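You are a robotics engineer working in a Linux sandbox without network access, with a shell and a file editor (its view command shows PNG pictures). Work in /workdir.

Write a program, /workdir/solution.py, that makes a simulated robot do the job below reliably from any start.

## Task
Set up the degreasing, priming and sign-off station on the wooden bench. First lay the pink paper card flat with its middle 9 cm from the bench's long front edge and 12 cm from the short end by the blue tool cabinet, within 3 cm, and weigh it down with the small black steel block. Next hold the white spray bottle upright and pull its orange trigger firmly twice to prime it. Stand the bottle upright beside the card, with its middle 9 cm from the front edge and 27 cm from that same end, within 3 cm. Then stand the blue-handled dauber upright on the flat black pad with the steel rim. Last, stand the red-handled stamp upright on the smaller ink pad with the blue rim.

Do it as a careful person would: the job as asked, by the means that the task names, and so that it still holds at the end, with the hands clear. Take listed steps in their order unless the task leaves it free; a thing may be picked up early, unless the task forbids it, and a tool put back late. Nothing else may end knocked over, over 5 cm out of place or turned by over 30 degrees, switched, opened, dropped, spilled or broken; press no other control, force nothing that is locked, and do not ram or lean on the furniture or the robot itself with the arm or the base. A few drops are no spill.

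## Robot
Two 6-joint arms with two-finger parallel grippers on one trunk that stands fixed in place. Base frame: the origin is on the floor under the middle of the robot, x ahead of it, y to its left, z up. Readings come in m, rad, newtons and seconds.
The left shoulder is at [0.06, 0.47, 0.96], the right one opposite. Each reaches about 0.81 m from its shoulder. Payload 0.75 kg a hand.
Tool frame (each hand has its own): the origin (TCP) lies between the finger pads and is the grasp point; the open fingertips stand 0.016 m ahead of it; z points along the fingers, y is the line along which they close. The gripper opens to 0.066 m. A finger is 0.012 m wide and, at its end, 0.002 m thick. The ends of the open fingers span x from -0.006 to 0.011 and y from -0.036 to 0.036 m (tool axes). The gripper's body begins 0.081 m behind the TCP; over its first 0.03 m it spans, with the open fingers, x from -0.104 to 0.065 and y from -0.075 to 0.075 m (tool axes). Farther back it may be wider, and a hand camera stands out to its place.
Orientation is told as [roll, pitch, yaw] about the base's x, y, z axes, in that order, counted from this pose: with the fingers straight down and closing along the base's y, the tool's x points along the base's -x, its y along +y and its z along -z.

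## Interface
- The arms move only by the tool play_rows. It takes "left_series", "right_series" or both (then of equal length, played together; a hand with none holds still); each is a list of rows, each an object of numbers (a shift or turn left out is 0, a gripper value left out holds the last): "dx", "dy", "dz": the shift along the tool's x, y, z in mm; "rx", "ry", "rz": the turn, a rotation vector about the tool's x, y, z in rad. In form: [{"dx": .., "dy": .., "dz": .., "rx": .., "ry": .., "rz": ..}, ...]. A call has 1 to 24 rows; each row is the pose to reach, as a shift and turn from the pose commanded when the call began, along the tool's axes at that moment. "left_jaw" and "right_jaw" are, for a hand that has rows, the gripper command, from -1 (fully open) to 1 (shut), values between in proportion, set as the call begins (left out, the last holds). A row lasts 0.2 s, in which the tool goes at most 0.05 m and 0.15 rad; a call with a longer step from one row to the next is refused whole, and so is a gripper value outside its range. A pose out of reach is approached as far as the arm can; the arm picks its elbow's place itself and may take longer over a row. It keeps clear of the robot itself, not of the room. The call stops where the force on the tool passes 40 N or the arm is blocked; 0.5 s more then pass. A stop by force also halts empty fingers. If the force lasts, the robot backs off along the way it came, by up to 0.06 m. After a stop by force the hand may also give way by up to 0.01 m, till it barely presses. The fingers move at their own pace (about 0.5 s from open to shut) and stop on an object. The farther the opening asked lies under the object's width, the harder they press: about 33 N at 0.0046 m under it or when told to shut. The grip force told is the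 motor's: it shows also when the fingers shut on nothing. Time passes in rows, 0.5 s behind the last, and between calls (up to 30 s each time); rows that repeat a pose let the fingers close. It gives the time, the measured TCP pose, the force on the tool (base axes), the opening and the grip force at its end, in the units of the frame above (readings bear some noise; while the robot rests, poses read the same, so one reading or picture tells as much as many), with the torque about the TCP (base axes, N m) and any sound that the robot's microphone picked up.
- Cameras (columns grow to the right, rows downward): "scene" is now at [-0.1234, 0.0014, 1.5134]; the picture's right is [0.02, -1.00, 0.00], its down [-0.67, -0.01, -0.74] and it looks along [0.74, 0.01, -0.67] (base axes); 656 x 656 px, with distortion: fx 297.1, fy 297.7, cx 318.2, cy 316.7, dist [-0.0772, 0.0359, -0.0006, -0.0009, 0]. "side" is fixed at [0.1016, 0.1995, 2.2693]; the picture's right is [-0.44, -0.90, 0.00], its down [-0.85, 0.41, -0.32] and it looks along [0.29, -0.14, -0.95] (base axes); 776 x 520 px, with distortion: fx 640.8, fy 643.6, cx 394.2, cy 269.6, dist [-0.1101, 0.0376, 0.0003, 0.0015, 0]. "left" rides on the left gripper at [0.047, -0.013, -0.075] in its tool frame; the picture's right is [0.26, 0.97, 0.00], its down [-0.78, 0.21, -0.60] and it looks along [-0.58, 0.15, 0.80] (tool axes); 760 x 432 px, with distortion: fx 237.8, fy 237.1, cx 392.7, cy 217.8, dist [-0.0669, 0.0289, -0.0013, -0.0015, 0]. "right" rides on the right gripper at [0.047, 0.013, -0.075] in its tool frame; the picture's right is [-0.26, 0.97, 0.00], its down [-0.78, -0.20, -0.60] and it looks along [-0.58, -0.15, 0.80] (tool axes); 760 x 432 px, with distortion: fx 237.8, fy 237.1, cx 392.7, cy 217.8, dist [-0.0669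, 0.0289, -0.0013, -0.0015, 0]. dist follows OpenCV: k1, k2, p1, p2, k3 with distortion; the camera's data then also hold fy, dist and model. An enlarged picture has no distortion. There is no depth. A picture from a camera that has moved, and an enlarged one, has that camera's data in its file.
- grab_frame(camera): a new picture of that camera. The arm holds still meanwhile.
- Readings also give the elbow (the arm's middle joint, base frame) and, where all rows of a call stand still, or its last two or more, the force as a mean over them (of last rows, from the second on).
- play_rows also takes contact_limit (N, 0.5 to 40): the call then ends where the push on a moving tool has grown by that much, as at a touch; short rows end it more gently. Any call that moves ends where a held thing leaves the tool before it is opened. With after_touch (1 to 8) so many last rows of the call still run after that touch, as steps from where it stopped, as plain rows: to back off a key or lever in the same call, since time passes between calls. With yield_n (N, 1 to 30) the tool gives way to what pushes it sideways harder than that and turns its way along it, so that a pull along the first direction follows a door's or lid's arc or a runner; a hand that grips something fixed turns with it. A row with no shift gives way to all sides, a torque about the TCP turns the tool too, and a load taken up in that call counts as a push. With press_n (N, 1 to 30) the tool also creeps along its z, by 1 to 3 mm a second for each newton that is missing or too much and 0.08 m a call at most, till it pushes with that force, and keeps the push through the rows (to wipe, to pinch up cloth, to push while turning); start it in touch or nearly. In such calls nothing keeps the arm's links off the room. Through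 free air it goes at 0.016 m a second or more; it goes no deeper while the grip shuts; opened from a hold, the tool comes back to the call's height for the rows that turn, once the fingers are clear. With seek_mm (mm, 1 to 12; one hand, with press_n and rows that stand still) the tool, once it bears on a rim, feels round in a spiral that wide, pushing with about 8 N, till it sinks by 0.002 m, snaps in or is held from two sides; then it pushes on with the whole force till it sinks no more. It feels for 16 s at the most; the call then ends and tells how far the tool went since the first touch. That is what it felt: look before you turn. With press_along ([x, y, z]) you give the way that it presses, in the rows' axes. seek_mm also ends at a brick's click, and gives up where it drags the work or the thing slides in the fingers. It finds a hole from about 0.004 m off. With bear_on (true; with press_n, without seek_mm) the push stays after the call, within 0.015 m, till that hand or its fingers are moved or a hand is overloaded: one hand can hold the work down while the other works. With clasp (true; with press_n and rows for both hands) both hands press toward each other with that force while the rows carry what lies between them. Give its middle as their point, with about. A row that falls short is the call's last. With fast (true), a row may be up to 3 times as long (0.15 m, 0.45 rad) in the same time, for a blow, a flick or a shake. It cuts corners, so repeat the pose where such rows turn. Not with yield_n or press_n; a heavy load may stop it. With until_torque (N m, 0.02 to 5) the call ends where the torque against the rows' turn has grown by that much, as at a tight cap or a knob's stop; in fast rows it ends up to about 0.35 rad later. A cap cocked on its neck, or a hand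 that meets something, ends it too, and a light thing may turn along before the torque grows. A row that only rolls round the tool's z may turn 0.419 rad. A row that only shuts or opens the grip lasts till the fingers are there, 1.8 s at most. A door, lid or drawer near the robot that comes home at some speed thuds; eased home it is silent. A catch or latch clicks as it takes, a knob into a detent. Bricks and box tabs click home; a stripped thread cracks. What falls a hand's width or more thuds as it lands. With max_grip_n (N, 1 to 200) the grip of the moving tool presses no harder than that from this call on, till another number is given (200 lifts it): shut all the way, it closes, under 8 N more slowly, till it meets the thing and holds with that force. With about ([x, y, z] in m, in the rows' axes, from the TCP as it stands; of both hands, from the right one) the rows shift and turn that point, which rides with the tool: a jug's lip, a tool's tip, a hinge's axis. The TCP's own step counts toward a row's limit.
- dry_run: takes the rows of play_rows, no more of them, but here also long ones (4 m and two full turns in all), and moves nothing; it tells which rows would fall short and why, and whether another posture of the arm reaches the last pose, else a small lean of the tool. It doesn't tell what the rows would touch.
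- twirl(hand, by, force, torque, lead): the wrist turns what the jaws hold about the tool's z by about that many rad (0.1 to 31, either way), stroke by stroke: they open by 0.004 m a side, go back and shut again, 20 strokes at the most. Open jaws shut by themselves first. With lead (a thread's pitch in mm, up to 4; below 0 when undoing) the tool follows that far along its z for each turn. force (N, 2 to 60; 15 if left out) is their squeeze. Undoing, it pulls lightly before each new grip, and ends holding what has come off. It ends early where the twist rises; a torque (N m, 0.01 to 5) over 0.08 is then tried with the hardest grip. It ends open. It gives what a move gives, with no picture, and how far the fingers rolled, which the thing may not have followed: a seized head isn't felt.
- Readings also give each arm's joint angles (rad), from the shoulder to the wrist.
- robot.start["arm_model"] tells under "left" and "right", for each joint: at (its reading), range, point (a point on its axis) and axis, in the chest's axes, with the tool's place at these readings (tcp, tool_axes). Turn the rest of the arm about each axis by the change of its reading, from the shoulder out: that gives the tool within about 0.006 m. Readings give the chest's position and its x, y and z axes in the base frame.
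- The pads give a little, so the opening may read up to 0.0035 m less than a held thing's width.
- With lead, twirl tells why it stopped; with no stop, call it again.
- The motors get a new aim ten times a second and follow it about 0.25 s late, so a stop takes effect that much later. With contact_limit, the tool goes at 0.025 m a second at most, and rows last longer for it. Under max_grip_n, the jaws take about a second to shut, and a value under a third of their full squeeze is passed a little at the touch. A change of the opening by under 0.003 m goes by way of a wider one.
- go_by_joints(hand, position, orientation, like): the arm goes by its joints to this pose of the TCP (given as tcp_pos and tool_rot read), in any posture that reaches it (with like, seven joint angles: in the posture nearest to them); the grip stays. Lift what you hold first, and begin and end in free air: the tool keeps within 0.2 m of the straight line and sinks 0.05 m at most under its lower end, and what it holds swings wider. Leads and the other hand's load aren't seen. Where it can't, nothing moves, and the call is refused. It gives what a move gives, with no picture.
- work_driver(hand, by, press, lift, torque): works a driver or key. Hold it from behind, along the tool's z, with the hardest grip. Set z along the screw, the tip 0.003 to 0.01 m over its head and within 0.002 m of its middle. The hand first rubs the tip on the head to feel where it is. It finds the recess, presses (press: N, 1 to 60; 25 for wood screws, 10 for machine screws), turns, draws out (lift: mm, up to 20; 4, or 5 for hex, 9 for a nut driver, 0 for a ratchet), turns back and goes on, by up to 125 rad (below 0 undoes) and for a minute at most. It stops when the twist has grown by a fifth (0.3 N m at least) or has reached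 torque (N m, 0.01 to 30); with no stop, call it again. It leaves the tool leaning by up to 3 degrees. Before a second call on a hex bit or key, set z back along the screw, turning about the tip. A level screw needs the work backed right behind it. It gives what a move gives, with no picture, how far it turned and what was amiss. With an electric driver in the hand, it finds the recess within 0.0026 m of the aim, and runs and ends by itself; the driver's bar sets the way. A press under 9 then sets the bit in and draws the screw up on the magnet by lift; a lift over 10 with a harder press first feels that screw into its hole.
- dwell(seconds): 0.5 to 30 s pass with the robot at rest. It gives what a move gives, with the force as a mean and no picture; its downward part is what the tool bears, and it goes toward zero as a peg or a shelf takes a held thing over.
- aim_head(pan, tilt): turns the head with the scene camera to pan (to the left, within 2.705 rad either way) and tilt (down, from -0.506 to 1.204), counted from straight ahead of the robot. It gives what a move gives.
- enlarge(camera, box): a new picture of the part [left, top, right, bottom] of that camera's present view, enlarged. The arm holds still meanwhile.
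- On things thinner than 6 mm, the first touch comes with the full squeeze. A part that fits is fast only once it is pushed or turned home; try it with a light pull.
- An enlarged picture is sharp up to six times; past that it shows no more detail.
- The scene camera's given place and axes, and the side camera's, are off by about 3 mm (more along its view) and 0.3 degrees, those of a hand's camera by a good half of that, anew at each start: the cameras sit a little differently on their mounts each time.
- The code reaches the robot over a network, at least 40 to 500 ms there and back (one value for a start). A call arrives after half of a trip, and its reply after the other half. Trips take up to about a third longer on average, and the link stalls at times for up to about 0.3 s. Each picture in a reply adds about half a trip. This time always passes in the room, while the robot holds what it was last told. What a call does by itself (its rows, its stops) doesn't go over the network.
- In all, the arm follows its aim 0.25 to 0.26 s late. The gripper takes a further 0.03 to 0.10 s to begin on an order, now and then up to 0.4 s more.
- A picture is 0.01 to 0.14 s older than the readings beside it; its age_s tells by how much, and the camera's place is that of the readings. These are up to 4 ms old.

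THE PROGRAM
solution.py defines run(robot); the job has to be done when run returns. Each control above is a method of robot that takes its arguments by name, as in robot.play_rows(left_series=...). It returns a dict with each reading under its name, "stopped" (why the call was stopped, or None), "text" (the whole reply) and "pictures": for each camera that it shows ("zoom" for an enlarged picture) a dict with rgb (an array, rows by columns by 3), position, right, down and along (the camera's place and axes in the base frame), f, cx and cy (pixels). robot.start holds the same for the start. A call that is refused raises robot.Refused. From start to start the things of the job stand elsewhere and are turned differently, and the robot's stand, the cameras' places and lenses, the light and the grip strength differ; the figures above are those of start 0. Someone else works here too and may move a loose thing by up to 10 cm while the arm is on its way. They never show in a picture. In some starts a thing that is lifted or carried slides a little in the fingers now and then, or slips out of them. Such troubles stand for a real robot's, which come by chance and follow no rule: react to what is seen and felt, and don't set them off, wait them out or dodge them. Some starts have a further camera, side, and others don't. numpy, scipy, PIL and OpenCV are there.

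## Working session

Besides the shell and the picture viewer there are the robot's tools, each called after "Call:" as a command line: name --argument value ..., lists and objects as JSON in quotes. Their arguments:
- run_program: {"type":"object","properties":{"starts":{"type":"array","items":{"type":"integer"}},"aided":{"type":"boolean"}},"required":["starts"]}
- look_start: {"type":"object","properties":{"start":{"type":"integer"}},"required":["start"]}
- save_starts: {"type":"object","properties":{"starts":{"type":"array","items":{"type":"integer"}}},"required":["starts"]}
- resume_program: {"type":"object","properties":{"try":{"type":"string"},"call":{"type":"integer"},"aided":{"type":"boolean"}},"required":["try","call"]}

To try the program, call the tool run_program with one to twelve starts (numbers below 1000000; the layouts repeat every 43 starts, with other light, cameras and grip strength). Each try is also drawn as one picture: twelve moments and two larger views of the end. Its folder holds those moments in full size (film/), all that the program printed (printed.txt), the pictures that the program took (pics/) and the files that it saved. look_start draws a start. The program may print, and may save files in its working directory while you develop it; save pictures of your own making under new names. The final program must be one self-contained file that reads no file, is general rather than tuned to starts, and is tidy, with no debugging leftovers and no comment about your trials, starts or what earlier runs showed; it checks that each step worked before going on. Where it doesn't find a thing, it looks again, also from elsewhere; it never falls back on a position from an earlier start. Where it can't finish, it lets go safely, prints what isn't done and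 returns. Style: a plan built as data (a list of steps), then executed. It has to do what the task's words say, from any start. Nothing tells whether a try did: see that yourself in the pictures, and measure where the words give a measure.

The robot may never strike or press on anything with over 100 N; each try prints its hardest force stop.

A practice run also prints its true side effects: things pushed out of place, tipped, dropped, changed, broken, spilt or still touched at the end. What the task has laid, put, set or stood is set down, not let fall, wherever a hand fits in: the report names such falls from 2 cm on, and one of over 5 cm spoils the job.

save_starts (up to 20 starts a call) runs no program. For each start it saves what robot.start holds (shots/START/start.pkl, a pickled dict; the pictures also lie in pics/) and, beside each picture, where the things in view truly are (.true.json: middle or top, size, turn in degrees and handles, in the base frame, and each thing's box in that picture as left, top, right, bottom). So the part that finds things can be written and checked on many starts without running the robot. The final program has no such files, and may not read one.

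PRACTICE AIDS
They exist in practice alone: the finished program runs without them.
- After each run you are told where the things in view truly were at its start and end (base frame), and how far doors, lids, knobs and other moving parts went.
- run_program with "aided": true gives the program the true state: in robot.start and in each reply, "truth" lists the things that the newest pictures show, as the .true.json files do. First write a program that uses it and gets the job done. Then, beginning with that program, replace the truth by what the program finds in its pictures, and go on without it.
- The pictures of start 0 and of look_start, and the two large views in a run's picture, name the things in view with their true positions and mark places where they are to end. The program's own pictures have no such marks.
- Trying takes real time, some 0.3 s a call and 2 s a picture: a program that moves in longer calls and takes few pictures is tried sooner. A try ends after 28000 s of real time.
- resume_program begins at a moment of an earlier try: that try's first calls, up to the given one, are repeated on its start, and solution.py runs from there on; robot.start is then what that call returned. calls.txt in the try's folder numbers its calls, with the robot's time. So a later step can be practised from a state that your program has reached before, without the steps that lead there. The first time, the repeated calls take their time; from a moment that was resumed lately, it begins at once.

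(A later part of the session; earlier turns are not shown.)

```bash
cd /workdir; cat dev/p5_room.py
```

```text
# ---------------------------------------------------------------- the room

GOOD_FIT = 0.4
NOTABLE_SHIFT = 0.012
FREE_MARGIN = 0.025
SEEN, HIDDEN, GONE = "seen", "hidden", "gone"


class Room:
    """What is known of the bench and of the things on it, and where that leaves the arms free to go."""

    def __init__(self, robot):
        self.link = Link(robot)
        self.arms = self.link.arms
        self.things = make_things()
        self.head = View(robot.start["pictures"]["scene"])
        self.bench, self.grain = None, None
        self.fixed = [("trunk", Block.spanning(Pose(np.zeros(3)), *TRUNK))]
        self.random = np.random.default_rng(1)
        self.finished, self.given_up, self.setbacks, self.pulls = [], [], Counter(), 0

    def other(self, arm):
        return self.arms["left" if arm.side == "right" else "right"]

    def nearest_arm(self, place):
        return min(self.arms.values(), key=lambda arm: length(arm.shoulder - place))

    def holder(self, thing):
        return next((arm for arm in self.arms.values() if arm.held is thing), None)

    def known(self, *but):
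        """The things whose places are known."""
        return [thing for thing in self.things.values() if thing.pose is not None and thing not in but]

    def missing(self):
        return [thing for thing in self.things.values() if thing.pose is None]

    def loose(self, *but):
        return [thing for thing in self.known(*but) if not self.holder(thing)]

    def obstacles(self, *but):
        """Names and boxes of all that is in the room, apart from the arms."""
        return self.fixed + [(thing.name, block) for thing in self.known(*but) for block in thing.blocks()]

    # Looking.

    def zoom(self, points):
        """An enlarged picture of these points from the head, with the arms marked as hiding what is behind them."""
        pixels = self.head.project(points)
        half = np.clip(np.ptp(pixels, axis=0).max() / 2, 54, 320)
        middle = np.clip((pixels.min(0) + pixels.max(0)) / 2, half, np.array(self.head.rgb.shape[1::-1]) - half)
        view = self.link.picture("scene", [int(edge) for edge in (*(middle - half), *(middle + half))])
        for arm in self.arms.values():
            self.hide(view, arm)
        if self.bench:
            view.balance_on(self.bench)
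        return view

    @staticmethod
    def hide(view, arm):
        middles, radii = arm.spheres(arm.joints, finger_spheres(arm.gap))
        depths = (middles[0] - view.pose.p) @ view.pose.R[:, 2]
        for pixel, radius, depth in zip(view.project(middles[0]), radii + 0.012, depths):
            if depth > radius:
                cv2.circle(view.hidden, pixel.astype(int).tolist(), int(view.focal[0] * radius / depth), 1, -1)

    def zoom_on_bench(self, start=0.0, end=0.88):
        return self.zoom(self.bench.apply(corners((-0.02, 0.3), (start - 0.01, end), (0.0,))))

    def find_bench(self):
        for pan, tilt in (None, None), (0.0, 0.75), (-0.2, 0.85), (0.2, 0.65):
            if pan is not None:
                self.link.call("aim_head", pan=pan, tilt=tilt)
                self.head = self.link.picture("scene")
            try:
                return find_bench(self.zoom(corners(*WORK_SPACE)))
            except Trouble:
                continue
        raise Trouble("the bench was not found")

    def survey(self):
        """Draws both arms back, then finds the bench, maps its grain and finds the things."""
        for arm in self.arms.values():
            arm.follow([np.r_[arm.joints[0], arm.REST[1:]], arm.REST])
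        self.bench = self.find_bench()
        self.fixed += [(name, Block.spanning(self.bench, *ranges)) for name, ranges in FURNISHINGS.items()]
        self.grain = GrainMap(self.bench)
        self.take_stock()

    def take_stock(self):
        """With the arms drawn back, finds all things anew from the head, and from the hands what it does not show."""
        overview = self.zoom_on_bench()
        close_views = [self.zoom_on_bench(start, start + 0.3) for start in (0.0, 0.29, 0.58)]
        for view in (*close_views, overview):
            self.grain.add(view)
        for thing in self.loose():
            thing.pose = upright([*thing.pose.p[:2], self.support(thing, thing.pose.p)], thing.pose.yaw)
        for thing in [thing for thing in self.loose() if self.recheck(overview, thing) == GONE]:
            thing.pose = None
        for thing in self.missing():
            thing.pose = self.search(overview, thing)
        for view, thing in itertools.product(close_views, self.loose()):
            if view.sample(thing.pose.apply(thing.points)[None])[1].mean() > 0.7:
                self.recheck(view, thing)
        for thing in self.missing():
            self.scout(thing)
        for thing in self.known():
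            thing.first_seen = thing.first_seen or thing.pose

    def support(self, thing, place):
        """The height of whatever the thing would stand on at this place."""
        tops = [other.height for other in self.loose(thing)
                if other.flat and not thing.flat and other.foot().distance(np.r_[place[:2], other.pose.p[2]]) < 1e-3]
        return self.bench.p[2] + max(tops, default=0.0)

    def search(self, view, thing, least_fit=0.3):
        """The pose at which the picture shows the thing, near its old one if that is known; None if there is none."""
        others, sightings = self.known(thing), []
        for place in spot(view, thing, self.bench, others):
            guess = upright([*place[:2], self.support(thing, place)], 0.0)
            sighting = fit_thing(view, thing, guess, self.bench, others, any_turn=True)
            x, y, _ = self.bench.inverse().apply(sighting.pose.p)
            in_view = sighting.in_view > (0.2 if sighting.fit > 0.6 else 0.3)
            if 0 < x < OVEN_FRONT - 0.015 and y > 0 and in_view and sighting.fit > least_fit:
                sightings.append(sighting)
        return max(sightings, key=lambda sighting: sighting.fit * np.sqrt(sighting.in_view)).pose if sightings else None

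    def recheck(self, view, thing, refine=True):
        """Tells whether the thing is SEEN at about its place, HIDDEN, or GONE from there, and puts its place right.

        Without `refine`, its place is changed only if the picture plainly shows another.
        """
        others = self.known(thing)
        silhouette = Silhouette(view, thing, thing.pose, self.bench, others, slack=0.025)
        expected = silhouette.sighting(thing.pose)
        if expected.in_view < 0.1:
            return HIDDEN
        found = fit_thing(view, thing, thing.pose, self.bench, others)
        shift = length(found.pose.p - thing.pose.p)
        better = silhouette.score(thing.pose) < 0.7 * silhouette.score(found.pose)
        plain = min(expected.in_view, found.in_view) > 0.3
        if plain and found.fit > GOOD_FIT and shift < 0.028:
            notable = shift > NOTABLE_SHIFT or abs(np.sin(found.pose.yaw - thing.pose.yaw)) > 0.5
            if refine or (better and notable and not thing.tall):
                thing.pose = found.pose
            return SEEN
        if (expected.in_view > 0.2 and expected.fit < 0.2) or (plain and (better or found.fit < GOOD_FIT)):
            return GONE
        return SEEN if expected.fit > GOOD_FIT and shift < 0.008 else HIDDEN

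    def track_down(self, thing, view=None, needed=True):
        """Checks the thing's place from the head and, if it is not there, looks for it nearby, also in this view."""
        overview = self.zoom_on_bench()
        sight = self.recheck(overview, thing)
        if sight == SEEN or (sight == HIDDEN and not view):
            return sight
        pose = self.search(overview, thing, 0.5) or (view and not thing.tall and self.search(view, thing, 0.5))
        if pose:
            thing.pose = pose
            return SEEN
        if needed or sight == GONE:
            thing.pose = None
            raise Trouble(f"the {thing.name} is no longer at its place")
        return HIDDEN

    def look(self, arm):
        return arm.look(self.grain, [hull for thing in self.known() for hull in thing.hulls()])

    def watch(self, arm, target=None, view=None):
        """Looks from the hand at what it holds and at what is near. Tells whether the target was seen.

        Raises Moved if one of the other things has changed its place.
        """
        view = view or self.look(arm)
        if arm.held and not arm.held.tall:
            self.measure_slide(view, arm)
        sight = HIDDEN
        if target:
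            sight = self.recheck(view, target)
            if sight == GONE:
                sight = self.track_down(target, view)
        for thing in self.loose(target):
            before = thing.pose.p
            if length(before - view.pose.p) < 0.32 and self.recheck(view, thing, refine=False) == GONE:
                self.track_down(thing, view, needed=False)
            if length(thing.pose.p - before) > NOTABLE_SHIFT:
                raise Moved(f"the {thing.name} is not where it was")
        return sight == SEEN

    def measure_slide(self, view, arm):
        """Notes how far the held thing has slid down in the fingers."""
        thing, slides = arm.held, np.arange(0, 0.025, 0.002)
        silhouette = Silhouette(view, thing, thing.pose, self.bench, self.known(thing), slack=0.03)
        scores = np.array([silhouette.score(thing.pose.shifted(-UP * slide)) for slide in slides])
        arm.slid = slides[np.argmax(scores >= scores.max() - 0.1 * abs(scores.max()))]

    def take_bearings(self, arm, joints):
        """Finds out where the hand truly is, from places near these joints that show it much of the bench."""
        grain = self.grain.points[::12, ::12][self.grain.known[::12, ::12] > 0]
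        view = arm.picture()
        trials = joints + self.random.uniform(-0.5, 0.5, (400, 6))
        trials = trials[(arm.leeway(trials) > 0.08) & (self.clearance(arm, trials, arm.gap) > 0.06)]
        shown = []
        for trial in trials:
            eye = arm.pose_at(trial) * arm.mount
            shown.append((view.placed(eye).sample(grain[None])[1] & (length(grain - eye.p) < 0.42)).sum())
        for trial in trials[np.argsort(shown)[:-4:-1]]:
            self.travel(arm, trial)
            self.look(arm)
            if arm.strayed < 0.1:
                return
        raise Trouble(f"the {arm.side} hand cannot tell where it is")

    def look_from(self, arm, joints):
        """Goes to these joints and looks from the hand, after taking bearings if need be."""
        for bearings_first in (False, True) if np.isfinite(arm.strayed) else (True,):
            if bearings_first:
                self.take_bearings(arm, joints)
            self.travel(arm, joints)
            view = self.look(arm)
            if arm.strayed < 0.6:
                return view
        raise Trouble(f"the {arm.side} hand cannot tell where it is")

    def scout(self, thing):
        """Looks for a thing that the head does not show from the hands, high over the bench."""
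        for along, heading in itertools.product((0.15, 0.4, 0.65), (0.0, 0.7, -0.7)):
            if thing.pose is not None:
                return
            vantage = Pose(self.bench.apply([0.03, along - 0.15 * heading, 0.33]), tool_turn(heading, 0.9, True))
            arm = self.nearest_arm(vantage.p)
            joints = arm.trace(vantage, 0.0)
            if joints is not None and self.clearance(arm, joints, OPEN)[0] > FREE_MARGIN:
                arm.set_gap(OPEN)
                self.travel(arm, joints[0])
                thing.pose = self.search(self.look(arm), thing, GOOD_FIT)
                self.park(arm)

    # Keeping clear.

    def clearance(self, arm, joints, gap, near=(), moved=None):
        """How far the arm keeps from everything at each set of joints.

        The fingers may come close to what `near` names. `moved` is a thing that will have left its present place.
        """
        middles, radii = arm.spheres(joints, finger_spheres(gap))
        body = len(radii) - 2 * len(FINGER_SPHERES)
        radii[:body] += 0.003
        clear = np.full(len(middles), np.inf)
        for name, block in self.obstacles(moved, arm.held):
            part = slice(body if name in near else None)
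            clear = np.minimum(clear, (block.distance(middles[:, part]) - radii[part]).min(1))
        other = self.other(arm)
        if not other.at_rest:
            theirs, their_radii = other.spheres(other.joints, finger_spheres(other.gap))
            apart = length(middles[:, :, None] - theirs[0]) - radii[:, None] - their_radii
            clear = np.minimum(clear, apart.min((1, 2)))
        return clear

    def route(self, arm, goal):
        """A free way for the empty hand to these joints, found by growing a tree from each end."""
        start, weights = arm.joints, np.array([0.5, 0.5, 0.4, 0.15, 0.2, 0.08])
        ends = np.array([start, goal])
        end_clearances = np.minimum(self.clearance(arm, ends, arm.gap) - 0.003, FREE_MARGIN)

        def is_free(a, b):
            path = np.linspace(a, b, int(length((b - a) * weights) / 0.012) + 2)
            from_ends = length((path[:, None] - ends) * weights)
            needed = np.minimum((end_clearances + 0.15 * from_ends).min(1), FREE_MARGIN)
            return (self.clearance(arm, path, arm.gap) > needed).all()

        def branch(tree, index):
            return [] if index is None else branch(tree, tree[index][1]) + [tree[index][0]]

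        def nearest(tree, joints):
            return int(np.argmin([length((node - joints) * weights) for node, _ in tree]))

        def seedling(root):
            """A tree whose first branch leads from a narrow place out into the open."""
            tree = [(root, None)]
            for _ in range(20):
                trials = tree[-1][0] + 0.02 * unit(self.random.normal(size=(80, 6))) / weights
                space = np.minimum(self.clearance(arm, trials, arm.gap), 2 * FREE_MARGIN) * (arm.leeway(trials) > 0)
                node = trials[np.argmax(space - 0.2 * length((trials - arm.REST) * weights))]
                if is_free(tree[-1][0], node):
                    tree.append((node, len(tree) - 1))
            return tree

        if is_free(start, goal):
            return np.linspace(start, goal, 8)[1:]
        trees, path = (seedling(start), seedling(goal)), None
        for count in range(600):
            tree, far_tree = trees[count % 2], trees[1 - count % 2]
            aim = np.clip(ends[self.random.integers(2)] + self.random.normal(size=6) * [0.4, 0.5, 0.4, 0.7, 0.5, 0.7],
                          arm.LOW + 0.1, arm.HIGH - 0.1)
            index = nearest(tree, aim)
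            stride = aim - tree[index][0]
            node = tree[index][0] + stride * min(1.0, self.random.uniform(0.04, 0.25) / length(stride * weights))
            if is_free(tree[index][0], node):
                tree.append((node, index))
                far_index = nearest(far_tree, node)
                if is_free(node, far_tree[far_index][0]):
                    path = branch(tree, len(tree) - 1) + branch(far_tree, far_index)[::-1]
                    path = path[::-1] if count % 2 else path
                    break
        if path is None:
            raise Trouble(f"no free way was found for the {arm.side} arm")
        path = np.vstack([np.linspace(a, b, 8) for a, b in zip(path, path[1:])])
        for _ in range(40):
            i, j = np.sort(self.random.choice(len(path), 2, replace=False))
            if is_free(path[i], path[j]):
                path[i:j + 1] = np.linspace(path[i], path[j], j - i + 1)
        return path[1:]

    def travel(self, arm, goal):
        if np.abs(arm.joints - goal).max() > 0.06:
            arm.follow(self.route(arm, goal))

    def park(self, arm):
        self.travel(arm, arm.REST)
```

```bash
cd /workdir; cat dev/p6_handle.py
```

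```text
# ---------------------------------------------------------------- planning a move

STAND_OFF = Pose(np.array([0.0, 0.0, -0.06]))
DRAW_BACK = Pose(np.array([0.0, 0.0, -0.045]))
SLIDE_ALLOWANCE = 0.012
DRAG_PRESS = 6.0
UNDERFOOT = ("bench", "card")
ALL_ROUND = tuple(range(0, 360, 10))
DETOURS = 0, 0.015, -0.015, 0.03, -0.03, 0.06, -0.06, 0.1, -0.1


@dataclass
class Hold:
    """How a thing is held, and how high over the bench it is carried.

    The fingers meet it at `height` over one of the `spots` of its foot, with the TCP `depth` short of that point.
    They come from one of the `headings` and `tilts`, in degrees. `weight` is given for a thing that bends the arm.
    `lanes` are distances from the bench's front edge at which the thing may be carried along that edge.
    """
    height: float
    depth: float
    width: float
    tilts: tuple
    headings: tuple
    lifts: tuple = (0.026, 0.045, 0.017)
    cameras_on_top: tuple = (False, True)
    spots: tuple = ((0.0, 0.0),)
    weight: float = 0.0
    lanes: tuple = ()

    def grips(self):
        """A stack of poses of the tool in the thing's frame."""
        turns = [tool_turn(np.radians(heading), np.radians(tilt), on_top)
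                 for heading, tilt, on_top in itertools.product(self.headings, self.tilts, self.cameras_on_top)]
        return stack([Pose(np.array([*spot, self.height]) - axes @ self.contact, axes)
                      for axes in turns for spot in self.spots])

    @property
    def contact(self):
        return np.array([FINGERTIP[0], 0.0, self.depth])

    @property
    def opening(self):
        return min(self.width + 0.028, OPEN)

    @property
    def release(self):
        return min(self.width + 0.018, OPEN)


HOLDS = {
    "block": Hold(0.015, 0.006, 0.03, (0, 15, 30, 45), (0, 180)),
    "ink pad": Hold(0.008, 0.011, 0.06, (0, 15, 30, 38), (0, 180), (0.026, 0.045, 0.017, 0.052),
                    spots=((0, 0), (-0.02, 0), (0.02, 0))),
    "stamp": Hold(0.066, 0.002, 0.026, (15, 30, 38, 45, 52, 60, 66, 75), ALL_ROUND),
    "dauber": Hold(0.062, 0.002, 0.022, (15, 30, 45, 60), ALL_ROUND),
    "bottle": Hold(0.194, 0.005, 0.027, (80, 90), (-30, -20, -10, 0, 10, 20, 30, 172, 180, 188), (0.024, 0.045),
                   (True,), weight=6.0),
}
# The same holds, for taking a thing round the others where there is no way between them.
ROUNDABOUT = {name: replace(hold, lanes=(0.02, 0.0, -0.02)) for name, hold in HOLDS.items()}
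# How a flat thing is dragged under the fingertips.
DRAGS = {
    "card": Hold(0.001, 0.016, 0.004, (30,), ALL_ROUND, (0.0,), (False,), ((0, 0), (0, -0.016), (0, 0.016))),
    "ink pad": Hold(0.013, 0.016, 0.004, (30, 43), ALL_ROUND, (0.0,), spots=((0, 0), (-0.02, 0), (0.02, 0))),
}


@dataclass
class Move:
    """Which arm takes a thing in which grip, where it is to be left, and its poses on the way to above there."""
    arm: Arm
    hold: Hold
    grip: Pose
    goal: Pose
    way: Pose = None


def comfort(room, arm, tools, gap, back=STAND_OFF, near=(), moved=None, weight=0.0):
    """How well the arm can work at each of a stack of tool poses, about 1 at best; minus infinity where it cannot."""
    keys = np.c_[tools.p, tools.R[:, 0], tools.R[:, 2]].round(4) + 0.0
    _, distinct, copies = np.unique(keys, axis=0, return_index=True, return_inverse=True)
    tools = tools[distinct]
    at, before = arm.joints_for(tools), arm.joints_for(tools * back)
    looking_down = -tools.R[:, 2] @ arm.mount.R[:, 2]
    leeway = np.minimum(arm.leeway(at), arm.leeway(before))
    able = (leeway > 0.03) & (np.abs(at - before).max(1) < 1.0) & (looking_down > 0.2)
    clear = np.zeros(len(at))
    if able.any():
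        clear[able] = np.minimum(room.clearance(arm, at[able], gap, (*near, *UNDERFOOT), moved),
                                 room.clearance(arm, before[able], gap, near, moved))
    strain = ramp(at[:, 2], 1.2, 0.7) * (0.1 + 0.2 * weight)
    score = 0.5 * ramp(clear, 0, 0.03) + 0.25 * ramp(leeway, 0, 0.3) + 0.25 * ramp(looking_down, 0.2, 0.85) - strain
    return np.where(clear > 0.003, score, -np.inf)[copies.ravel()]


def keeps_clear(clearances, margin):
    """Whether a way with these clearances keeps its margin, as far as its two ends allow."""
    widening = 0.001 * np.arange(len(clearances)) - 0.002
    needed = np.minimum(clearances[0] + widening, (clearances[-1] + widening)[::-1])
    return (clearances > np.minimum(needed, margin)).all()


def elbow_room(room, thing, pose):
    """How far the thing at this pose is from the others that stand as high, and from the furnishings."""
    others = [other.foot() for other in room.known(thing)
              if other.name not in UNDERFOOT and other.pose.p[2] + other.height > pose.p[2] + 0.003]
    others += [block for name, block in room.fixed if name in ("oven", "jug", "cup")]
    return min(thing.foot(pose).spacing(other) for other in others)


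def headroom(room, thing, pose):
    """How far the thing keeps from the furnishings while it is lowered to this pose."""
    skin = pose.apply(np.vstack([thing.skin, thing.skin + UP * 0.026]))
    return min(block.distance(skin).min() for name, block in room.fixed if name not in UNDERFOOT)


def free_ways(room, thing, goal, lift, lanes=()):
    """Stacks of poses that take the thing at this height over the bench to above the goal, touching nothing."""
    level = max(max(room.support(thing, thing.pose.p), goal.p[2]) + min(lift, 0.026), room.bench.p[2] + lift)
    first, last = (upright([*pose.p[:2], level], pose.yaw) for pose in (thing.pose, goal))
    blocks = [block for name, block in room.obstacles(thing) if name not in UNDERFOOT]
    half_way, to_bench = first.nudged(first.twist_to(last) / 2), room.bench.inverse()
    aside = unit(np.cross(UP, last.p - first.p + [1e-6, 0, 0]))
    routes = [[half_way.shifted(aside * detour)] for detour in DETOURS
              if not detour or to_bench.apply(half_way.p + aside * detour)[:2].min() > 0.035]
    routes += [[Pose(room.bench.apply([lane, *to_bench.apply(end.p)[1:]]), half_way.R) for end in (first, last)]
               for lane in lanes]
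    ways = []
    for stops in routes:
        legs = (between(a, b, 0.008)[1:] for a, b in zip([first, *stops], [*stops, last]))
        poses = stack([first, *itertools.chain(*legs)])
        skin = (poses[:, None] * Pose(thing.skin - UP * np.clip(lift - 0.014, 0.0, SLIDE_ALLOWANCE))).p
        close = [block for block in blocks if block.distance(poses.p).min() < thing.radius + thing.height + 0.02]
        clearances = np.min([block.distance(skin).min(1) for block in close] + [np.ones(len(skin))], axis=0)
        if keeps_clear(clearances, 0.006 if lift == 0 else 0.012):
            ways.append(poses)
    return ways


def path_along(room, thing, move, way):
    """The joints with which the move's arm takes the thing along this way; None if it cannot."""
    arm, hold = move.arm, move.hold
    tools = way * move.grip
    if hold.weight:
        wanted, tools = tools[-1], arm.outward(tools, arm.joints_for(thing.pose * move.grip)[0, 1])
        if length(tools[-1].p - wanted.p) > 0.006:
            return None
    path = arm.trace(tools, 0.0)
    if path is None:
        return None
    clearances = room.clearance(arm, path, hold.width, UNDERFOOT, thing)
    return path if clearances.min() > 0 and keeps_clear(clearances, 0.012) else None


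def rated_moves(room, thing, arm, hold, grips, goals):
    """(score, number of the goal, Move) for all grips and goals at which this arm can take and leave the thing."""
    places = stack([goal for goal, _ in goals])
    taking = (np.ones(1) if arm.held is thing else
              comfort(room, arm, thing.pose * grips, hold.opening, near=[thing.name], weight=hold.weight))
    grips, taking = grips[np.isfinite(taking)], taking[np.isfinite(taking)]
    if not len(taking):
        return []
    off_centre = length((grips * Pose(hold.contact)).p[:, :2])
    taking = taking - 3 * off_centre + room.random.normal(size=len(taking)) * min(0.08 * room.setbacks.total(), 0.2)
    goal_index, grip_index = np.indices((len(goals), len(taking))).reshape(2, -1)
    tools = places[goal_index] * grips[grip_index]
    leaving = comfort(room, arm, tools, hold.release, DRAW_BACK, moved=thing, weight=hold.weight)
    swing = np.abs(arm.joints_for(tools) - arm.joints_for(thing.pose * grips)[grip_index]).max(1)
    scores = (np.minimum(leaving, taking[grip_index]) + (leaving + taking[grip_index]) / 2 - 0.06 * swing
              + np.array([liking for _, liking in goals])[goal_index])
    return [(scores[n], goal_index[n], Move(arm, hold, grips[grip_index[n]], places[goal_index[n]]))
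            for n in np.flatnonzero(np.isfinite(scores) & (swing < 2.6))]


def choose_move(room, thing, goals, holds=HOLDS, arms=None, grips=None):
    """The best way to take the thing to one of the goals, which are (pose, liking) pairs."""
    hold, holder = holds[thing.name], room.holder(thing)
    arms, grips = ([holder], holder.grip[None]) if holder else (arms or room.arms.values(), grips or hold.grips())
    goals = [(goal, liking + 80 * min(space - 0.015, 0.0)) for goal, liking in goals
             if elbow_room(room, thing, goal) > 0.004 and (space := headroom(room, thing, goal)) > 0.005]
    choices = sorted((choice for arm in arms if goals for choice in rated_moves(room, thing, arm, hold, grips, goals)),
                     key=lambda choice: -choice[0])
    ranks = np.unique(np.geomspace(1, len(choices), 70).round().astype(int)) if choices else []
    for lift in hold.lifts:
        ways = {}
        for _, number, move in (choices[rank - 1] for rank in ranks):
            if number not in ways:
                ways[number] = free_ways(room, thing, move.goal, lift, hold.lanes)
            move.way = next((way for way in ways[number] if path_along(room, thing, move, way) is not None), None)
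            if move.way:
                return move
    raise NoWay(f"no way was found to move the {thing.name}")


def goals_about(place, yaws, shifts=(), cost=12.0):
    """Goals at this place and at these distances round it, liked the less the farther off they are."""
    offsets = [np.zeros(3)] + [turn(UP * angle)[:, 0] * shift for shift in shifts for angle in np.arange(8) * np.pi / 4]
    return [(upright(place + offset, yaw), -cost * length(offset)) for offset in offsets for yaw in yaws]


# ---------------------------------------------------------------- picking up and setting down

def reach_for(room, thing, move, clear_by=0.0):
    """Brings the open hand to its grip in stages, and looks before each."""
    arm, gap, planned = move.arm, move.hold.opening, thing.pose
    room.park(room.other(arm))
    far = arm.joints_for(stack([thing.pose * move.grip * Pose(STAND_OFF.p * share) for share in (2.0, 1.5, 1.0)]))
    usable = (arm.leeway(far) > 0) & (np.abs(far - far[-1]).max(1) < 1.0)
    if abs(arm.gap - gap) > 0.004:
        arm.set_gap(gap)
    view = room.look_from(arm, far[np.argmax(np.minimum(room.clearance(arm, far, gap), 0.04) * usable)])
    for share, within, blocked_at in (0.9, 0.007, 0.03), (0.35, 0.0025, 0.02), (clear_by, 0.002, 0.008):
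        if thing.tall and share > 0.3:
            room.track_down(thing)
        seen, view = room.watch(arm, thing, view), None
        change = planned.twist_to(thing.pose)
        if length(change[:3]) > 0.015 or length(change[3:]) > 0.35:
            raise Moved(f"the {thing.name} is not where it was")
        if not seen and not thing.tall and share > 0.3:
            raise Trouble(f"the {arm.side} hand does not see the {thing.name}")
        arm.settle(thing.pose * move.grip * Pose(STAND_OFF.p * share), within * np.array([1, 1, 1.6]), blocked_at)


def pick_up(room, thing, move):
    """Grips the thing and lifts it to the height of its way."""
    arm, hold = move.arm, move.hold
    reach_for(room, thing, move)
    unmoved = length(thing.pose.p - thing.first_seen.p) < NOTABLE_SHIFT
    thing.home = thing.home or (thing.pose if unmoved else thing.first_seen)
    arm.set_gap(0.0)
    if abs(arm.gap - hold.width) > 0.008:
        arm.set_gap(hold.opening)
        raise Trouble(f"the grip on the {thing.name} failed")
    in_hand = arm.pose.inverse() * thing.pose
    arm.grip = in_hand.shifted([0, -in_hand.apply(UP * hold.height)[1], 0]).inverse()
    arm.held, arm.held_gap, arm.slid = thing, arm.gap, 0.0
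    lifted = between(arm.pose, arm.pose.shifted(UP * (move.way.p[0, 2] - thing.pose.p[2])))
    if hold.weight:
        arm.follow(arm.joints_for(arm.outward(lifted, arm.joints[1])), 0.04, sag=arm.sag + arm.bearing(hold.weight))
    else:
        arm.move(lifted[-1])


def carry(room, thing, move):
    """Takes the thing along its way, after picking it up if need be. A light one is looked at every so often."""
    arm = move.arm
    if arm.held is not thing:
        pick_up(room, thing, move)
    if move.hold.weight:
        return arm.follow(arm.joints_for(arm.outward(move.way * arm.grip, arm.joints[1])), 0.1)
    count = len(move.way.p)
    for stretch in np.array_split(np.arange(count), count // 10 + 1):
        room.watch(arm)
        poses = move.way[stretch].shifted(UP * arm.slid)
        path = arm.trace(poses * arm.grip, leeway=-0.08)
        if path is None or room.clearance(arm, path, arm.gap, UNDERFOOT).min() < -0.005:
            raise Trouble(f"the {arm.side} arm cannot take the {thing.name} any farther")
        shortfall = poses.p[0, 2] - thing.pose.p[2]
        if shortfall > 0.006:
            arm.move(arm.pose.shifted(UP * shortfall))
        arm.follow(path, 0.1)
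    room.watch(arm)


def set_down(room, arm, goal=None):
    """Lowers the held thing until it stands, at the goal or else right below, then lets go and draws back."""
    thing, hold = arm.held, HOLDS[arm.held.name]
    if goal is None:
        goal = upright([*thing.pose.p[:2], room.support(thing, thing.pose.p)], thing.pose.yaw)
    else:
        arm.settle(goal.shifted(UP * (0.014 + arm.slid)) * arm.grip, np.array([0.0025, 0.0025, 0.01]))
    sag = arm.sag - arm.bearing(hold.weight)
    for aim in np.arange(arm.slid - 0.005, -0.018, -0.006):
        arm.move(goal.shifted(UP * aim) * arm.grip, 0.025, sag=sag)
        height = thing.pose.p[2] - goal.p[2]
        if height - aim > (0.002 if height < 0.004 else 0.012):
            break
    if height - aim > 0.01:
        arm.move(arm.pose, sag=sag)
    thing.pose, arm.held = upright([*thing.pose.p[:2], goal.p[2]], thing.pose.yaw), None
    arm.set_gap(hold.release)
    arm.move(arm.pose * DRAW_BACK, sag=sag)
    if thing.tall:
        room.track_down(thing)
    elif not room.watch(arm, thing):
        room.park(arm)
        room.take_stock()


def shift(room, thing, move):
    carry(room, thing, move)
    set_down(room, move.arm, None if move.hold.weight else move.goal)


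def drag(room, thing, move):
    """Slides a flat thing over the bench under two fingertips, and looks and corrects until it is at the goal."""
    reach_for(room, thing, move, clear_by=0.2)
    arm, unloaded = move.arm, move.arm.sag
    arm.move(thing.pose * move.grip, 0.02, sag=unloaded - arm.bearing(DRAG_PRESS))
    try:
        for _ in range(4):
            move.grip = thing.pose.inverse() * arm.pose
            on_top = (np.abs(move.grip.apply(FINGERTIP)) < thing.foot().half - 0.004)[:2].all()
            if length(thing.pose.p - move.goal.p) < 0.004 or not on_top:
                break
            ways = free_ways(room, thing, upright(move.goal.p, thing.pose.yaw), 0.0)
            path = next((path for way in ways if (path := path_along(room, thing, move, way)) is not None), None)
            if path is None:
                break
            arm.follow(path, 0.05)
            thing.pose = upright([*(arm.pose * move.grip.inverse()).p[:2], thing.pose.p[2]], thing.pose.yaw)
            if not room.watch(arm, thing):
                break
    finally:
        arm.move(arm.pose.shifted(UP * 0.004), sag=unloaded)
        arm.move(arm.pose.shifted(UP * 0.045))
    if not room.watch(arm, thing):
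        raise Trouble(f"the {thing.name} is not to be seen")


def way_aside(room, thing, kept_free=(), holds=HOLDS, toward=None):
    """The move to a near and roomy spot where the thing can be gripped again, clear of the card and of these boxes.

    A standing thing stays on its side of the bottle's place if it can, so that the bottle will not cut it off.
    With `toward`, the spot is as near to that place as can be, and within reach of the arm that is nearest to there.
    """
    def side_of_bottle(place):
        return room.bench.inverse().apply(place)[1] > BOTTLE_PLACE[1]

    spots = level_grid(room.bench, np.arange(0.04, 0.29, 0.02), np.arange(0.04, 0.8, 0.02)).reshape(-1, 3)
    kept_free = [*kept_free, *(other.foot() for other in room.known(thing) if other.name == "card")]
    near, takers = (thing.pose.p, room.arms.values()) if toward is None else (toward, [room.nearest_arm(toward)])
    angles, goals = (0.0, -0.5, 0.5) if holds is HOLDS else (0.0,), []
    for place, angle in itertools.product(spots[length(spots - thing.pose.p) < 0.3], angles):
        goal = upright(place, thing.pose.yaw + angle)
        spacing = min([elbow_room(room, thing, goal), *map(thing.foot(goal).spacing, kept_free)])
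        if spacing > 0.015 and room.bench.inverse().apply(goal.apply(thing.points))[:, :2].min() > 0.012:
            stretch = max(length(place - room.nearest_arm(place).shoulder), 0.55)
            cut_off = not thing.flat and toward is None and side_of_bottle(place) != side_of_bottle(near)
            effort = length(place - near) + stretch + 0.03 * abs(angle) + 0.25 * cut_off
            goals.append((goal, 15 * min(spacing, 0.04) - 3 * effort))
    grips, gap = HOLDS[thing.name].grips(), HOLDS[thing.name].opening
    in_reach = ((goal, liking) for goal, liking in sorted(goals, key=lambda goal: -goal[1])
                if any(comfort(room, arm, goal * grips, gap, moved=thing).max() > 0 for arm in takers))
    while batch := list(itertools.islice(in_reach, 40)):
        with suppress(NoWay):
            return choose_move(room, thing, batch, holds)
    raise NoWay(f"no spot was found to set the {thing.name} aside")


def make_way(room, thing, choose, *spared):
    """The move that `choose()` finds for the thing, after as few others as it takes have been set aside."""
    movable = [other for other in room.loose(thing, *spared, *room.finished)
               if other.name in ("stamp", "dauber", "block", "ink pad") and length(other.pose.p - thing.pose.p) < 0.4]
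    counts = range(1 if room.holder(thing) else 4)
    for blockers in (some for count in counts for some in itertools.combinations(movable, count)):
        poses = [blocker.pose for blocker in blockers]
        try:
            for blocker in blockers:
                blocker.pose = None
            move = choose()
        except NoWay:
            continue
        finally:
            for blocker, pose in zip(blockers, poses):
                blocker.pose = pose
        kept_free = [*map(thing.foot, move.way[::3]), thing.foot(move.goal), *kept_for_later(room)]
        for blocker in blockers:
            shift(room, blocker, way_aside(room, blocker, kept_free))
        return choose() if blockers else move
    raise NoWay(f"no way was found to move the {thing.name}")


def kept_for_later(room):
    """Boxes round the bottle's way to its place and round the ink pad's own place."""
    bottle, pad = room.things["bottle"], room.things["ink pad"]
    goal = upright(room.bench.apply([*BOTTLE_PLACE, 0]), bottle.pose.yaw)
    return [bottle.foot(pose) for pose in between(bottle.pose, goal, 0.04)] + [pad.foot(pad.home)]
```

```bash
cd /workdir; cat dev/p7_steps.py; cat dev/dbg.py
```

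```text
# ---------------------------------------------------------------- the steps

CARD_PLACE = (0.09, 0.12)
BOTTLE_PLACE = (0.09, 0.27)
TRIGGER = np.array([0.044, 0.0, 0.208])
PULL_DEPTH = 0.043
# How far a push on the trigger swings the held bottle's foot toward its nozzle.
SWING = 0.008
SLID_DOWN = "the bottle has slid down in the fingers"


def is_at(room, thing, place, within=0.027):
    return not room.holder(thing) and length(room.bench.inverse().apply(thing.pose.p)[:2] - place) < within


def slide_to(room, card, place):
    """Slides the card to the place, as clear of the ink pad's own place as can be."""
    pad, middle = room.things["ink pad"], room.bench.apply([*place, 0])
    pad_place = pad.foot(pad.home)

    def choose():
        goals = [(goal, liking + 25 * min(card.foot(goal).spacing(pad_place), 0.0))
                 for goal, liking in goals_about(middle, [card.pose.yaw], (0.009, 0.017))]
        return choose_move(room, card, goals, DRAGS)

    for thing in room.loose(card):
        if not thing.flat and not thing.tall and card.foot().spacing(thing.foot()) < -0.01:
            shift(room, thing, way_aside(room, thing, [card.foot(upright(middle, card.pose.yaw))]))
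    drag(room, card, make_way(room, card, choose))


def is_home(room, thing):
    if thing.home is None:
        return True
    angle = (thing.pose.yaw - thing.home.yaw + thing.symmetry / 2) % thing.symmetry - thing.symmetry / 2
    return not room.holder(thing) and length((thing.pose.p - thing.home.p)[:2]) < 0.046 and abs(angle) < 0.47


def put_back(room, thing):
    """Puts a thing that was set aside back near where it stood, as clear of the card as can be.

    If it cannot be gripped where it lies, it is first dragged to where it can.
    """
    card, bottle = room.things["card"], room.things["bottle"]
    bottle_place = bottle.foot(upright(room.bench.apply([*BOTTLE_PLACE, 0]), bottle.pose.yaw))
    goals = goals_about(thing.home.p, thing.home.yaw + np.array([-0.36, -0.18, 0, 0.18, 0.36]), (0.02, 0.03, 0.04), 5.0)
    goals = [(goal, liking + 40 * min(thing.foot(goal).spacing(card.foot()), 0.004)
              + 10 * min(thing.foot(goal).spacing(bottle_place), 0.0)) for goal, liking in goals]
    try:
        shift(room, thing, make_way(room, thing, lambda: choose_move(room, thing, goals)))
    except NoWay:
        if any(arm.held for arm in room.arms.values()):
            raise
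        drag(room, thing, way_aside(room, thing, holds=DRAGS))
    if is_home(room, thing):
        thing.home = None


def stands_on(room, thing, base):
    x, y, z = base.pose.inverse().apply(thing.pose.p)
    half_x, half_y, _ = base.foot().half
    return not room.holder(thing) and abs(x) < half_x - 0.022 and abs(y) < half_y - 0.016 and z > base.height - 0.003


def stand_on(room, thing, base):
    """Stands the thing near the middle of the base: lengthwise on a pad, and clear of the ink pad on the card.

    If no arm can take it all the way, it is set down in between and gripped anew.
    """
    def choose(holds=HOLDS):
        middle, yaws = base.pose.apply(UP * base.height), base.pose.yaw + np.radians(ALL_ROUND)
        if base.name == "card":
            pad = room.things["ink pad"]
            goals = [(goal, liking + 30 * min(thing.foot(goal).spacing(pad.foot(pad.home)), 0.02))
                     for goal, liking in goals_about(middle, yaws[::3], (0.008, 0.016))]
        else:
            goals = [(goal, liking - 0.4 * np.sin(goal.yaw - base.pose.yaw) ** 2)
                     for goal, liking in goals_about(middle, yaws, (0.009,), 40.0)]
        return choose_move(room, thing, goals, holds)

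    def choose_any_way():
        with suppress(NoWay):
            return make_way(room, thing, choose, base)
        return choose(ROUNDABOUT)

    try:
        move = choose_any_way()
    except NoWay:
        shift(room, thing, way_aside(room, thing, toward=base.pose.p))
        clear_hands(room)
        move = choose_any_way()
    shift(room, thing, move)


def bottle_goals(room, bottle, place, short_by=0.0):
    """Goals at the place and, liked far less, on the way there, from where the other hand can go on."""
    place = room.bench.apply([*place, 0]) - short_by * bottle.pose.R[:, 0] * [1, 1, 0]
    yaws = bottle.pose.yaw + np.radians(np.arange(-50, 51, 10))
    goals = goals_about(place, yaws, (0.014,))
    for share in np.linspace(0.2, 1.0, 5):
        stop = place + share * (bottle.pose.p - place) * [1, 1, 0]
        goals += [(goal, -0.9 - 3 * length(stop - place)) for goal, _ in goals_about(stop, yaws)]
    return goals


def trigger_touch(bottle_pose):
    """The pose of a shut hand whose fingertips touch the trigger from the front."""
    return bottle_pose * Pose(TRIGGER, tool_turn(np.pi, np.radians(85), True)) * Pose(-FINGERTIP)


def sight_trigger(room, view, bottle):
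    """Puts the held bottle's place right, sideways, in height and in turn, by its orange parts seen from the front."""
    orange = Thing("spray head", [part for part in bottle.parts if part[0] == "orange"], bottle.boxes, bottle.mark)
    silhouette = Silhouette(view, orange, bottle.pose, room.bench)
    sideways = bottle.pose.R[:, 1]
    twists = np.array([[*sideways, 0, 0, 0], [*UP, 0, 0, 0], [*(-20 * TRIGGER[0] * sideways), *(20 * UP)]]) * 0.001
    pose = silhouette.climb(bottle.pose, twists, (6, 3, 1, 0.5), 0.025)[1]
    if silhouette.sighting(pose).fit < GOOD_FIT:
        raise Trouble("the trigger is not to be seen")
    holder = room.holder(bottle)
    bottle.pose, holder.grip = pose, pose.inverse() * holder.pose


def blocks_trigger(grip):
    """Whether this grip on the bottle is so slanting and so high up that a fingertip stands behind the trigger."""
    return grip.R[0, 2] < 0.95 and grip.apply(HOLDS["bottle"].contact)[2] > HOLDS["bottle"].height + 0.005


def is_primed(room, bottle, pulls, place):
    return room.pulls >= pulls


def prime(room, bottle, pulls, place):
    """One hand holds the bottle up by its neck, over its place; the other presses the trigger home."""
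    def choose():
        grips, goals = HOLDS["bottle"].grips(), bottle_goals(room, bottle, place, SWING)
        from_behind = grips[grips.R[:, 0, 2] > 0]
        touches = trigger_touch(stack([goal for goal, _ in goals]).shifted(UP * 0.02))
        holder = room.holder(bottle) or min(room.arms.values(), key=lambda arm: arm.shoulder @ bottle.pose.R[:, 0])
        eases = comfort(room, room.other(holder), touches, OPEN, moved=bottle)
        goals = [(goal, liking + ease) for (goal, liking), ease in zip(goals, eases) if np.isfinite(ease)]
        return choose_move(room, bottle, goals, arms=[holder], grips=from_behind)

    move = make_way(room, bottle, choose)
    carry(room, bottle, move)
    hand = room.other(move.arm)

    def short_of_trigger(distance):
        return trigger_touch(bottle.pose) * Pose(-UP * distance)

    hand.set_gap(OPEN)
    room.look_from(hand, hand.joints_for(short_of_trigger(0.075))[0])
    hand.settle(short_of_trigger(0.04), 0.006)
    sight_trigger(room, room.look(hand), bottle)
    if blocks_trigger(move.arm.grip) and not room.setbacks[SLID_DOWN]:
        raise Trouble(SLID_DOWN)
    hand.set_gap(0.004)
    depth = PULL_DEPTH
    for _ in range(pulls + 3):
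        if room.pulls >= pulls:
            break
        for distance in 0.025, 0.012:
            hand.settle(short_of_trigger(distance), 0.003)
            sight_trigger(room, hand.picture(), bottle)
        clicks, sag, ready = room.link.clicks, hand.sag, short_of_trigger(0.025)
        hand.play(hand.line_to(short_of_trigger(-depth).shifted(UP * -0.003)), 0.08)
        hand.move(ready, sag=sag)
        room.pulls += room.link.clicks > clicks
        depth += 0.005 * (room.link.clicks == clicks)
        move.arm.track_load()
    hand.move(short_of_trigger(0.06))
    room.park(hand)


def stand_at(room, bottle, place):
    """Stands the bottle at the place. If the hand that holds it cannot reach that far, it is gripped anew.

    Its way is then planned once more, for the grip that the hand has truly got.
    """
    def choose():
        return choose_move(room, bottle, bottle_goals(room, bottle, place))

    if room.holder(bottle):
        set_down(room, room.holder(bottle))
    if not is_at(room, bottle, place, within=0.02):
        move = make_way(room, bottle, choose)
        pick_up(room, bottle, move)
        with suppress(NoWay):
            move = choose()
        shift(room, bottle, move)


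@dataclass
class Step:
    """`do` and `check` are called with the room, the things that `names` lists, and `details`.

    The later steps do not build on a step that is a `tidying`, so they go on if it has to be given up.
    """
    words: str
    do: callable
    check: callable
    names: tuple
    details: tuple = ()
    tidying: bool = False


PLAN = [
    Step("lay the card at its place", slide_to, is_at, ("card",), (CARD_PLACE,)),
    Step("weigh the card down with the block", stand_on, stands_on, ("block", "card")),
    Step("put the ink pad back, if it was in the way", put_back, is_home, ("ink pad",), tidying=True),
    Step("hold the bottle upright and pull its trigger twice", prime, is_primed, ("bottle",), (2, BOTTLE_PLACE)),
    Step("stand the bottle beside the card", stand_at, is_at, ("bottle",), (BOTTLE_PLACE,)),
    Step("stand the dauber on the primer pad", stand_on, stands_on, ("dauber", "primer pad")),
    Step("stand the stamp on the ink pad", stand_on, stands_on, ("stamp", "ink pad")),
]


# ---------------------------------------------------------------- carrying out the plan

ROUNDS = 40
SAME_SETBACKS = 4


def clear_hands(room):
    """Sets down whatever is held, and draws both arms back."""
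    for arm in sorted(room.arms.values(), key=lambda arm: bool(arm.held)):
        thing = arm.held
        if thing:
            on_bench = upright([*thing.pose.p[:2], room.bench.p[2]], thing.pose.yaw)
            try:
                aside = None if elbow_room(room, thing, on_bench) > 0.002 else way_aside(room, thing)
            except NoWay:
                aside = None
            if aside:
                shift(room, thing, aside)
            else:
                set_down(room, arm)
        cramped = room.clearance(arm, arm.joints, arm.gap)[0] < 0.012 or (room.missing() and not arm.at_rest)
        if cramped and arm.trace(arm.pose * STAND_OFF) is not None:
            arm.move(arm.pose * STAND_OFF)
        room.park(arm)


def is_done(room, step):
    things = [room.things[name] for name in step.names]
    return all(thing.pose for thing in things) and step.check(room, *things, *step.details)


def next_step(room):
    """The first step whose check fails. The things of the steps before it are then left alone."""
    done = list(itertools.takewhile(lambda step: step in room.given_up or is_done(room, step), PLAN))
    room.finished = [room.things[step.names[0]] for step in done]
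    return PLAN[len(done)] if len(done) < len(PLAN) else None


def carry_out_plan(room):
    """Works on the first step that is not done, round by round, until a last look at everything finds none.

    After a setback, the hands are cleared and everything is looked at anew.
    """
    in_doubt = False
    for _ in range(ROUNDS):
        step = None
        try:
            if in_doubt or not next_step(room):
                clear_hands(room)
                room.take_stock()
                in_doubt = False
            if room.missing():
                raise Trouble(f"the {room.missing()[0].name} was not found")
            step = next_step(room)
            if not step:
                return
            things = [room.things[name] for name in step.names]
            if any(arm.held not in (None, things[0]) for arm in room.arms.values()):
                clear_hands(room)
            step.do(room, *things, *step.details)
        except Moved as news:
            print(f"Planning anew: {news}.")
        except Trouble as trouble:
            print(f"Setback: {trouble}.")
            room.setbacks[str(trouble)] += 1
            in_doubt = True
            if room.setbacks[str(trouble)] >= SAME_SETBACKS:
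                if not (step and step.tidying):
                    break
                room.given_up.append(step)
    raise Trouble("there were too many setbacks")


def run(robot):
    room = Room(robot)
    try:
        room.survey()
        carry_out_plan(room)
    except Trouble as trouble:
        print(f"Stopping: {trouble}.")
        for _ in range(3):
            try:
                clear_hands(room)
                break
            except Trouble as further:
                print(f"While clearing the hands: {further}.")
    undone = [step.words for step in PLAN if not is_done(room, step)]
    print("Not done: " + "; ".join(undone) + "." if undone else "All steps are done.")


import pickle, traceback, time as _time, functools
np.set_printoptions(suppress=True, linewidth=200, precision=3, legacy="1.25")
_NM={'index card':'card','setting block':'block','spray bottle':'bottle','primer dauber':'dauber','rubber stamp':'stamp','ink pad':'ink pad','primer pad':'primer pad'}
_G={'n':0,'truth':{},'room':None,'pic':0}
_F=open('trace.txt','w')
def note(*a): print(f"[{_G['n']}]",*a,file=_F,flush=True)
def mm(v): return (np.array(v)*1000).round(1)
_call=Link.call
def _dcall(self,control,**k):
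    _G['n']+=1
    r=_call(self,control,**k); _G['last']=r
    for t in r.get('truth') or []:
        if t['name'] in _NM: _G['truth'][_NM[t['name']]]=t
    if control in('play_rows','dwell'):
        h='left' if 'left_series' in k else 'right'
        extra={a:b for a,b in r.items() if not a.startswith(('left','right','chest','head')) and a not in('text','time','pictures','truth','stopped','stops so far')}
        o={a:(np.round(b,2) if not isinstance(b,bool) else b) for a,b in k.items() if 'series' not in a}
        note(control[:4],h[0],len(k.get(h+'_series',[])),o or '','t',r['time'],'F',r[h+'_force'],'gap',r[h+'_finger_gap'],r[h+'_grasp_force'],r['stopped'] or '',extra or '')
    return r
Link.call=_dcall
_play=Arm.play
def _dplay(self,path,*a,**k):
    r=_play(self,path,*a,**k); e=self.pose_at(np.array(path)[-1]).twist_to(self.pose)
    note('   at',mm(self.pose.p-[0,0,.9]),'miss',mm(e[:3]),np.degrees(e[3:]).round(1),'dq',mm(self.joints-np.array(path)[-1]).round(0),'lead',mm(self.command-self.joints+self.error[:6]).round(0))
    return r
Arm.play=_dplay
_look=Arm.look
def _dlook(self,*a):
    p=self.pose; t=_time.process_time(); v=_look(self,*a); e=p.twist_to(self.pose); _G['pic']+=1
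    note('look',self.side,'UNMATCHED' if self.strayed>1e-4 else '', 'fix',mm(e[:3]),np.degrees(e[3:]).round(1),'err',mm(self.error).round(0),'cam',mm(self.mount.p[1]),round(_time.process_time()-t,1))
    if v is not None and _G['room']:
        rm=_G['room']
        pickle.dump(dict(view=v.__dict__|{'pose':(v.pose.p,v.pose.R)},side=self.side,tool=(self.pose.p,self.pose.R),gap=self.gap,held=self.held and self.held.name,grip=self.grip and (self.grip.p,self.grip.R),bench=(rm.bench.p,rm.bench.R),things={n:(t.pose.p,t.pose.R) for n,t in rm.things.items() if t.pose},truth=dict(_G['truth'])),open(f"look{_G['n']:03d}.pkl",'wb'))
    return v
Arm.look=_dlook
_recheck=Room.recheck
def _drecheck(self,view,thing,refine=True):
    b=thing.pose; r=_recheck(self,view,thing,refine); t=_G['truth'].get(thing.name); head=view.pose.p[2]>1.45
    e=mm(thing.pose.p-t['centre'])[:2] if t else None
    if (refine and not head) or r==GONE or length(thing.pose.p-b.p)>0.006 or (t and length(e)>16 and r==SEEN):
        s=_G.get('s'); note('  head' if head else '  hand',thing.name,r,s and (round(s.fit,2),round(s.in_view,2)),'moved',mm(thing.pose.p-b.p)[:2],round(np.degrees(b.twist_to(thing.pose)[5])),'true',e)
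    return r
Room.recheck=_drecheck
_fit=fit_thing
def fit_thing(*a,**k):
    _G['s']=_fit(*a,**k); return _G['s']
_search=Room.search
def _dsearch(self,view,thing,*a):
    p=_search(self,view,thing,*a); t=_G['truth'].get(thing.name)
    if _G['n']>8 or p is None or (t and length(p.p[:2]-t['centre'][:2])>0.015): note('  search',thing.name,'head' if view.pose.p[2]>1.45 else 'hand',p and mm(p.p),'true',t and (mm(t['centre']),t.get('tilt')))
    return p
Room.search=_dsearch
_slide=Room.measure_slide
def _dslide(self,view,arm):
    _slide(self,view,arm); t=_G['truth'].get(arm.held.name)
    note('  slid',mm(arm.slid),'z',mm(arm.held.pose.p[2]-.9),'true',t and (mm(t['foot_top_z'][0]-.9),t['tilt'],mm(arm.held.pose.p-t['centre'])[:2]))
Room.measure_slide=_dslide
_init=Room.__init__
def _dinit(self,robot):
    _init(self,robot); _G['room']=self
    for t in robot.start.get('truth') or []:
        if t['name'] in _NM: _G['truth'][_NM[t['name']]]=t
Room.__init__=_dinit
_choose=choose_move
def choose_move(room,thing,*a,**k):
    t=_time.process_time(); _G['quiet']=True
    try: m=_choose(room,thing,*a,**k)
    except Trouble: note('choose',thing.name,'NONE',[n for n,x in room.things.items() if x.pose is None],round(_time.process_time()-t,1)); raise
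    finally: _G['quiet']=False
    z=(thing.pose*m.grip).R
    note('choose',thing.name,m.arm.side,'head',round(np.degrees(np.arctan2(z[1,2],z[0,2]))),'tilt',round(np.degrees(np.arccos(min(1,-z[2,2])))),'top',z[2,0]>0,'turn',round(np.degrees(thing.pose.twist_to(m.goal)[5])),'goal',mm(room.bench.inverse().apply(m.goal.p)),'lift',mm(m.way.p[-1,2]-m.goal.p[2]),round(_time.process_time()-t,1))
    return m
_tinit=Trouble.__init__
def _dt(self,*a):
    _tinit(self,*a)
    if not _G.get('quiet'): note('TROUBLE',*a)
Trouble.__init__=_dt

def _wrap(step):
    do=step.do
    def f(room,*a):
        note('STEP',step.words); do(room,*a)
        note('DONE',is_done(room,step),{n:(t.pose and mm(room.bench.inverse().apply(t.pose.p))[:2].round().tolist()) for n,t in room.things.items() if n in step.names})
    step.do=f
for _s in PLAN: _wrap(_s)
_sight=sight_trigger
def sight_trigger(room,view,bottle):
    b=bottle.pose; _sight(room,view,bottle); note('  trigger moved',mm(bottle.pose.p-b.p),'z',mm(bottle.pose.p[2]-.9),[(t.get('tilt'),t.get('now'),t.get('foot_top_z')) for t in _G['last'].get('truth') or [] if 'bottle' in t['name']])
_run=run
def run(robot):
    try: _run(robot)
    except Exception: note(traceback.format_exc()); raise
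```

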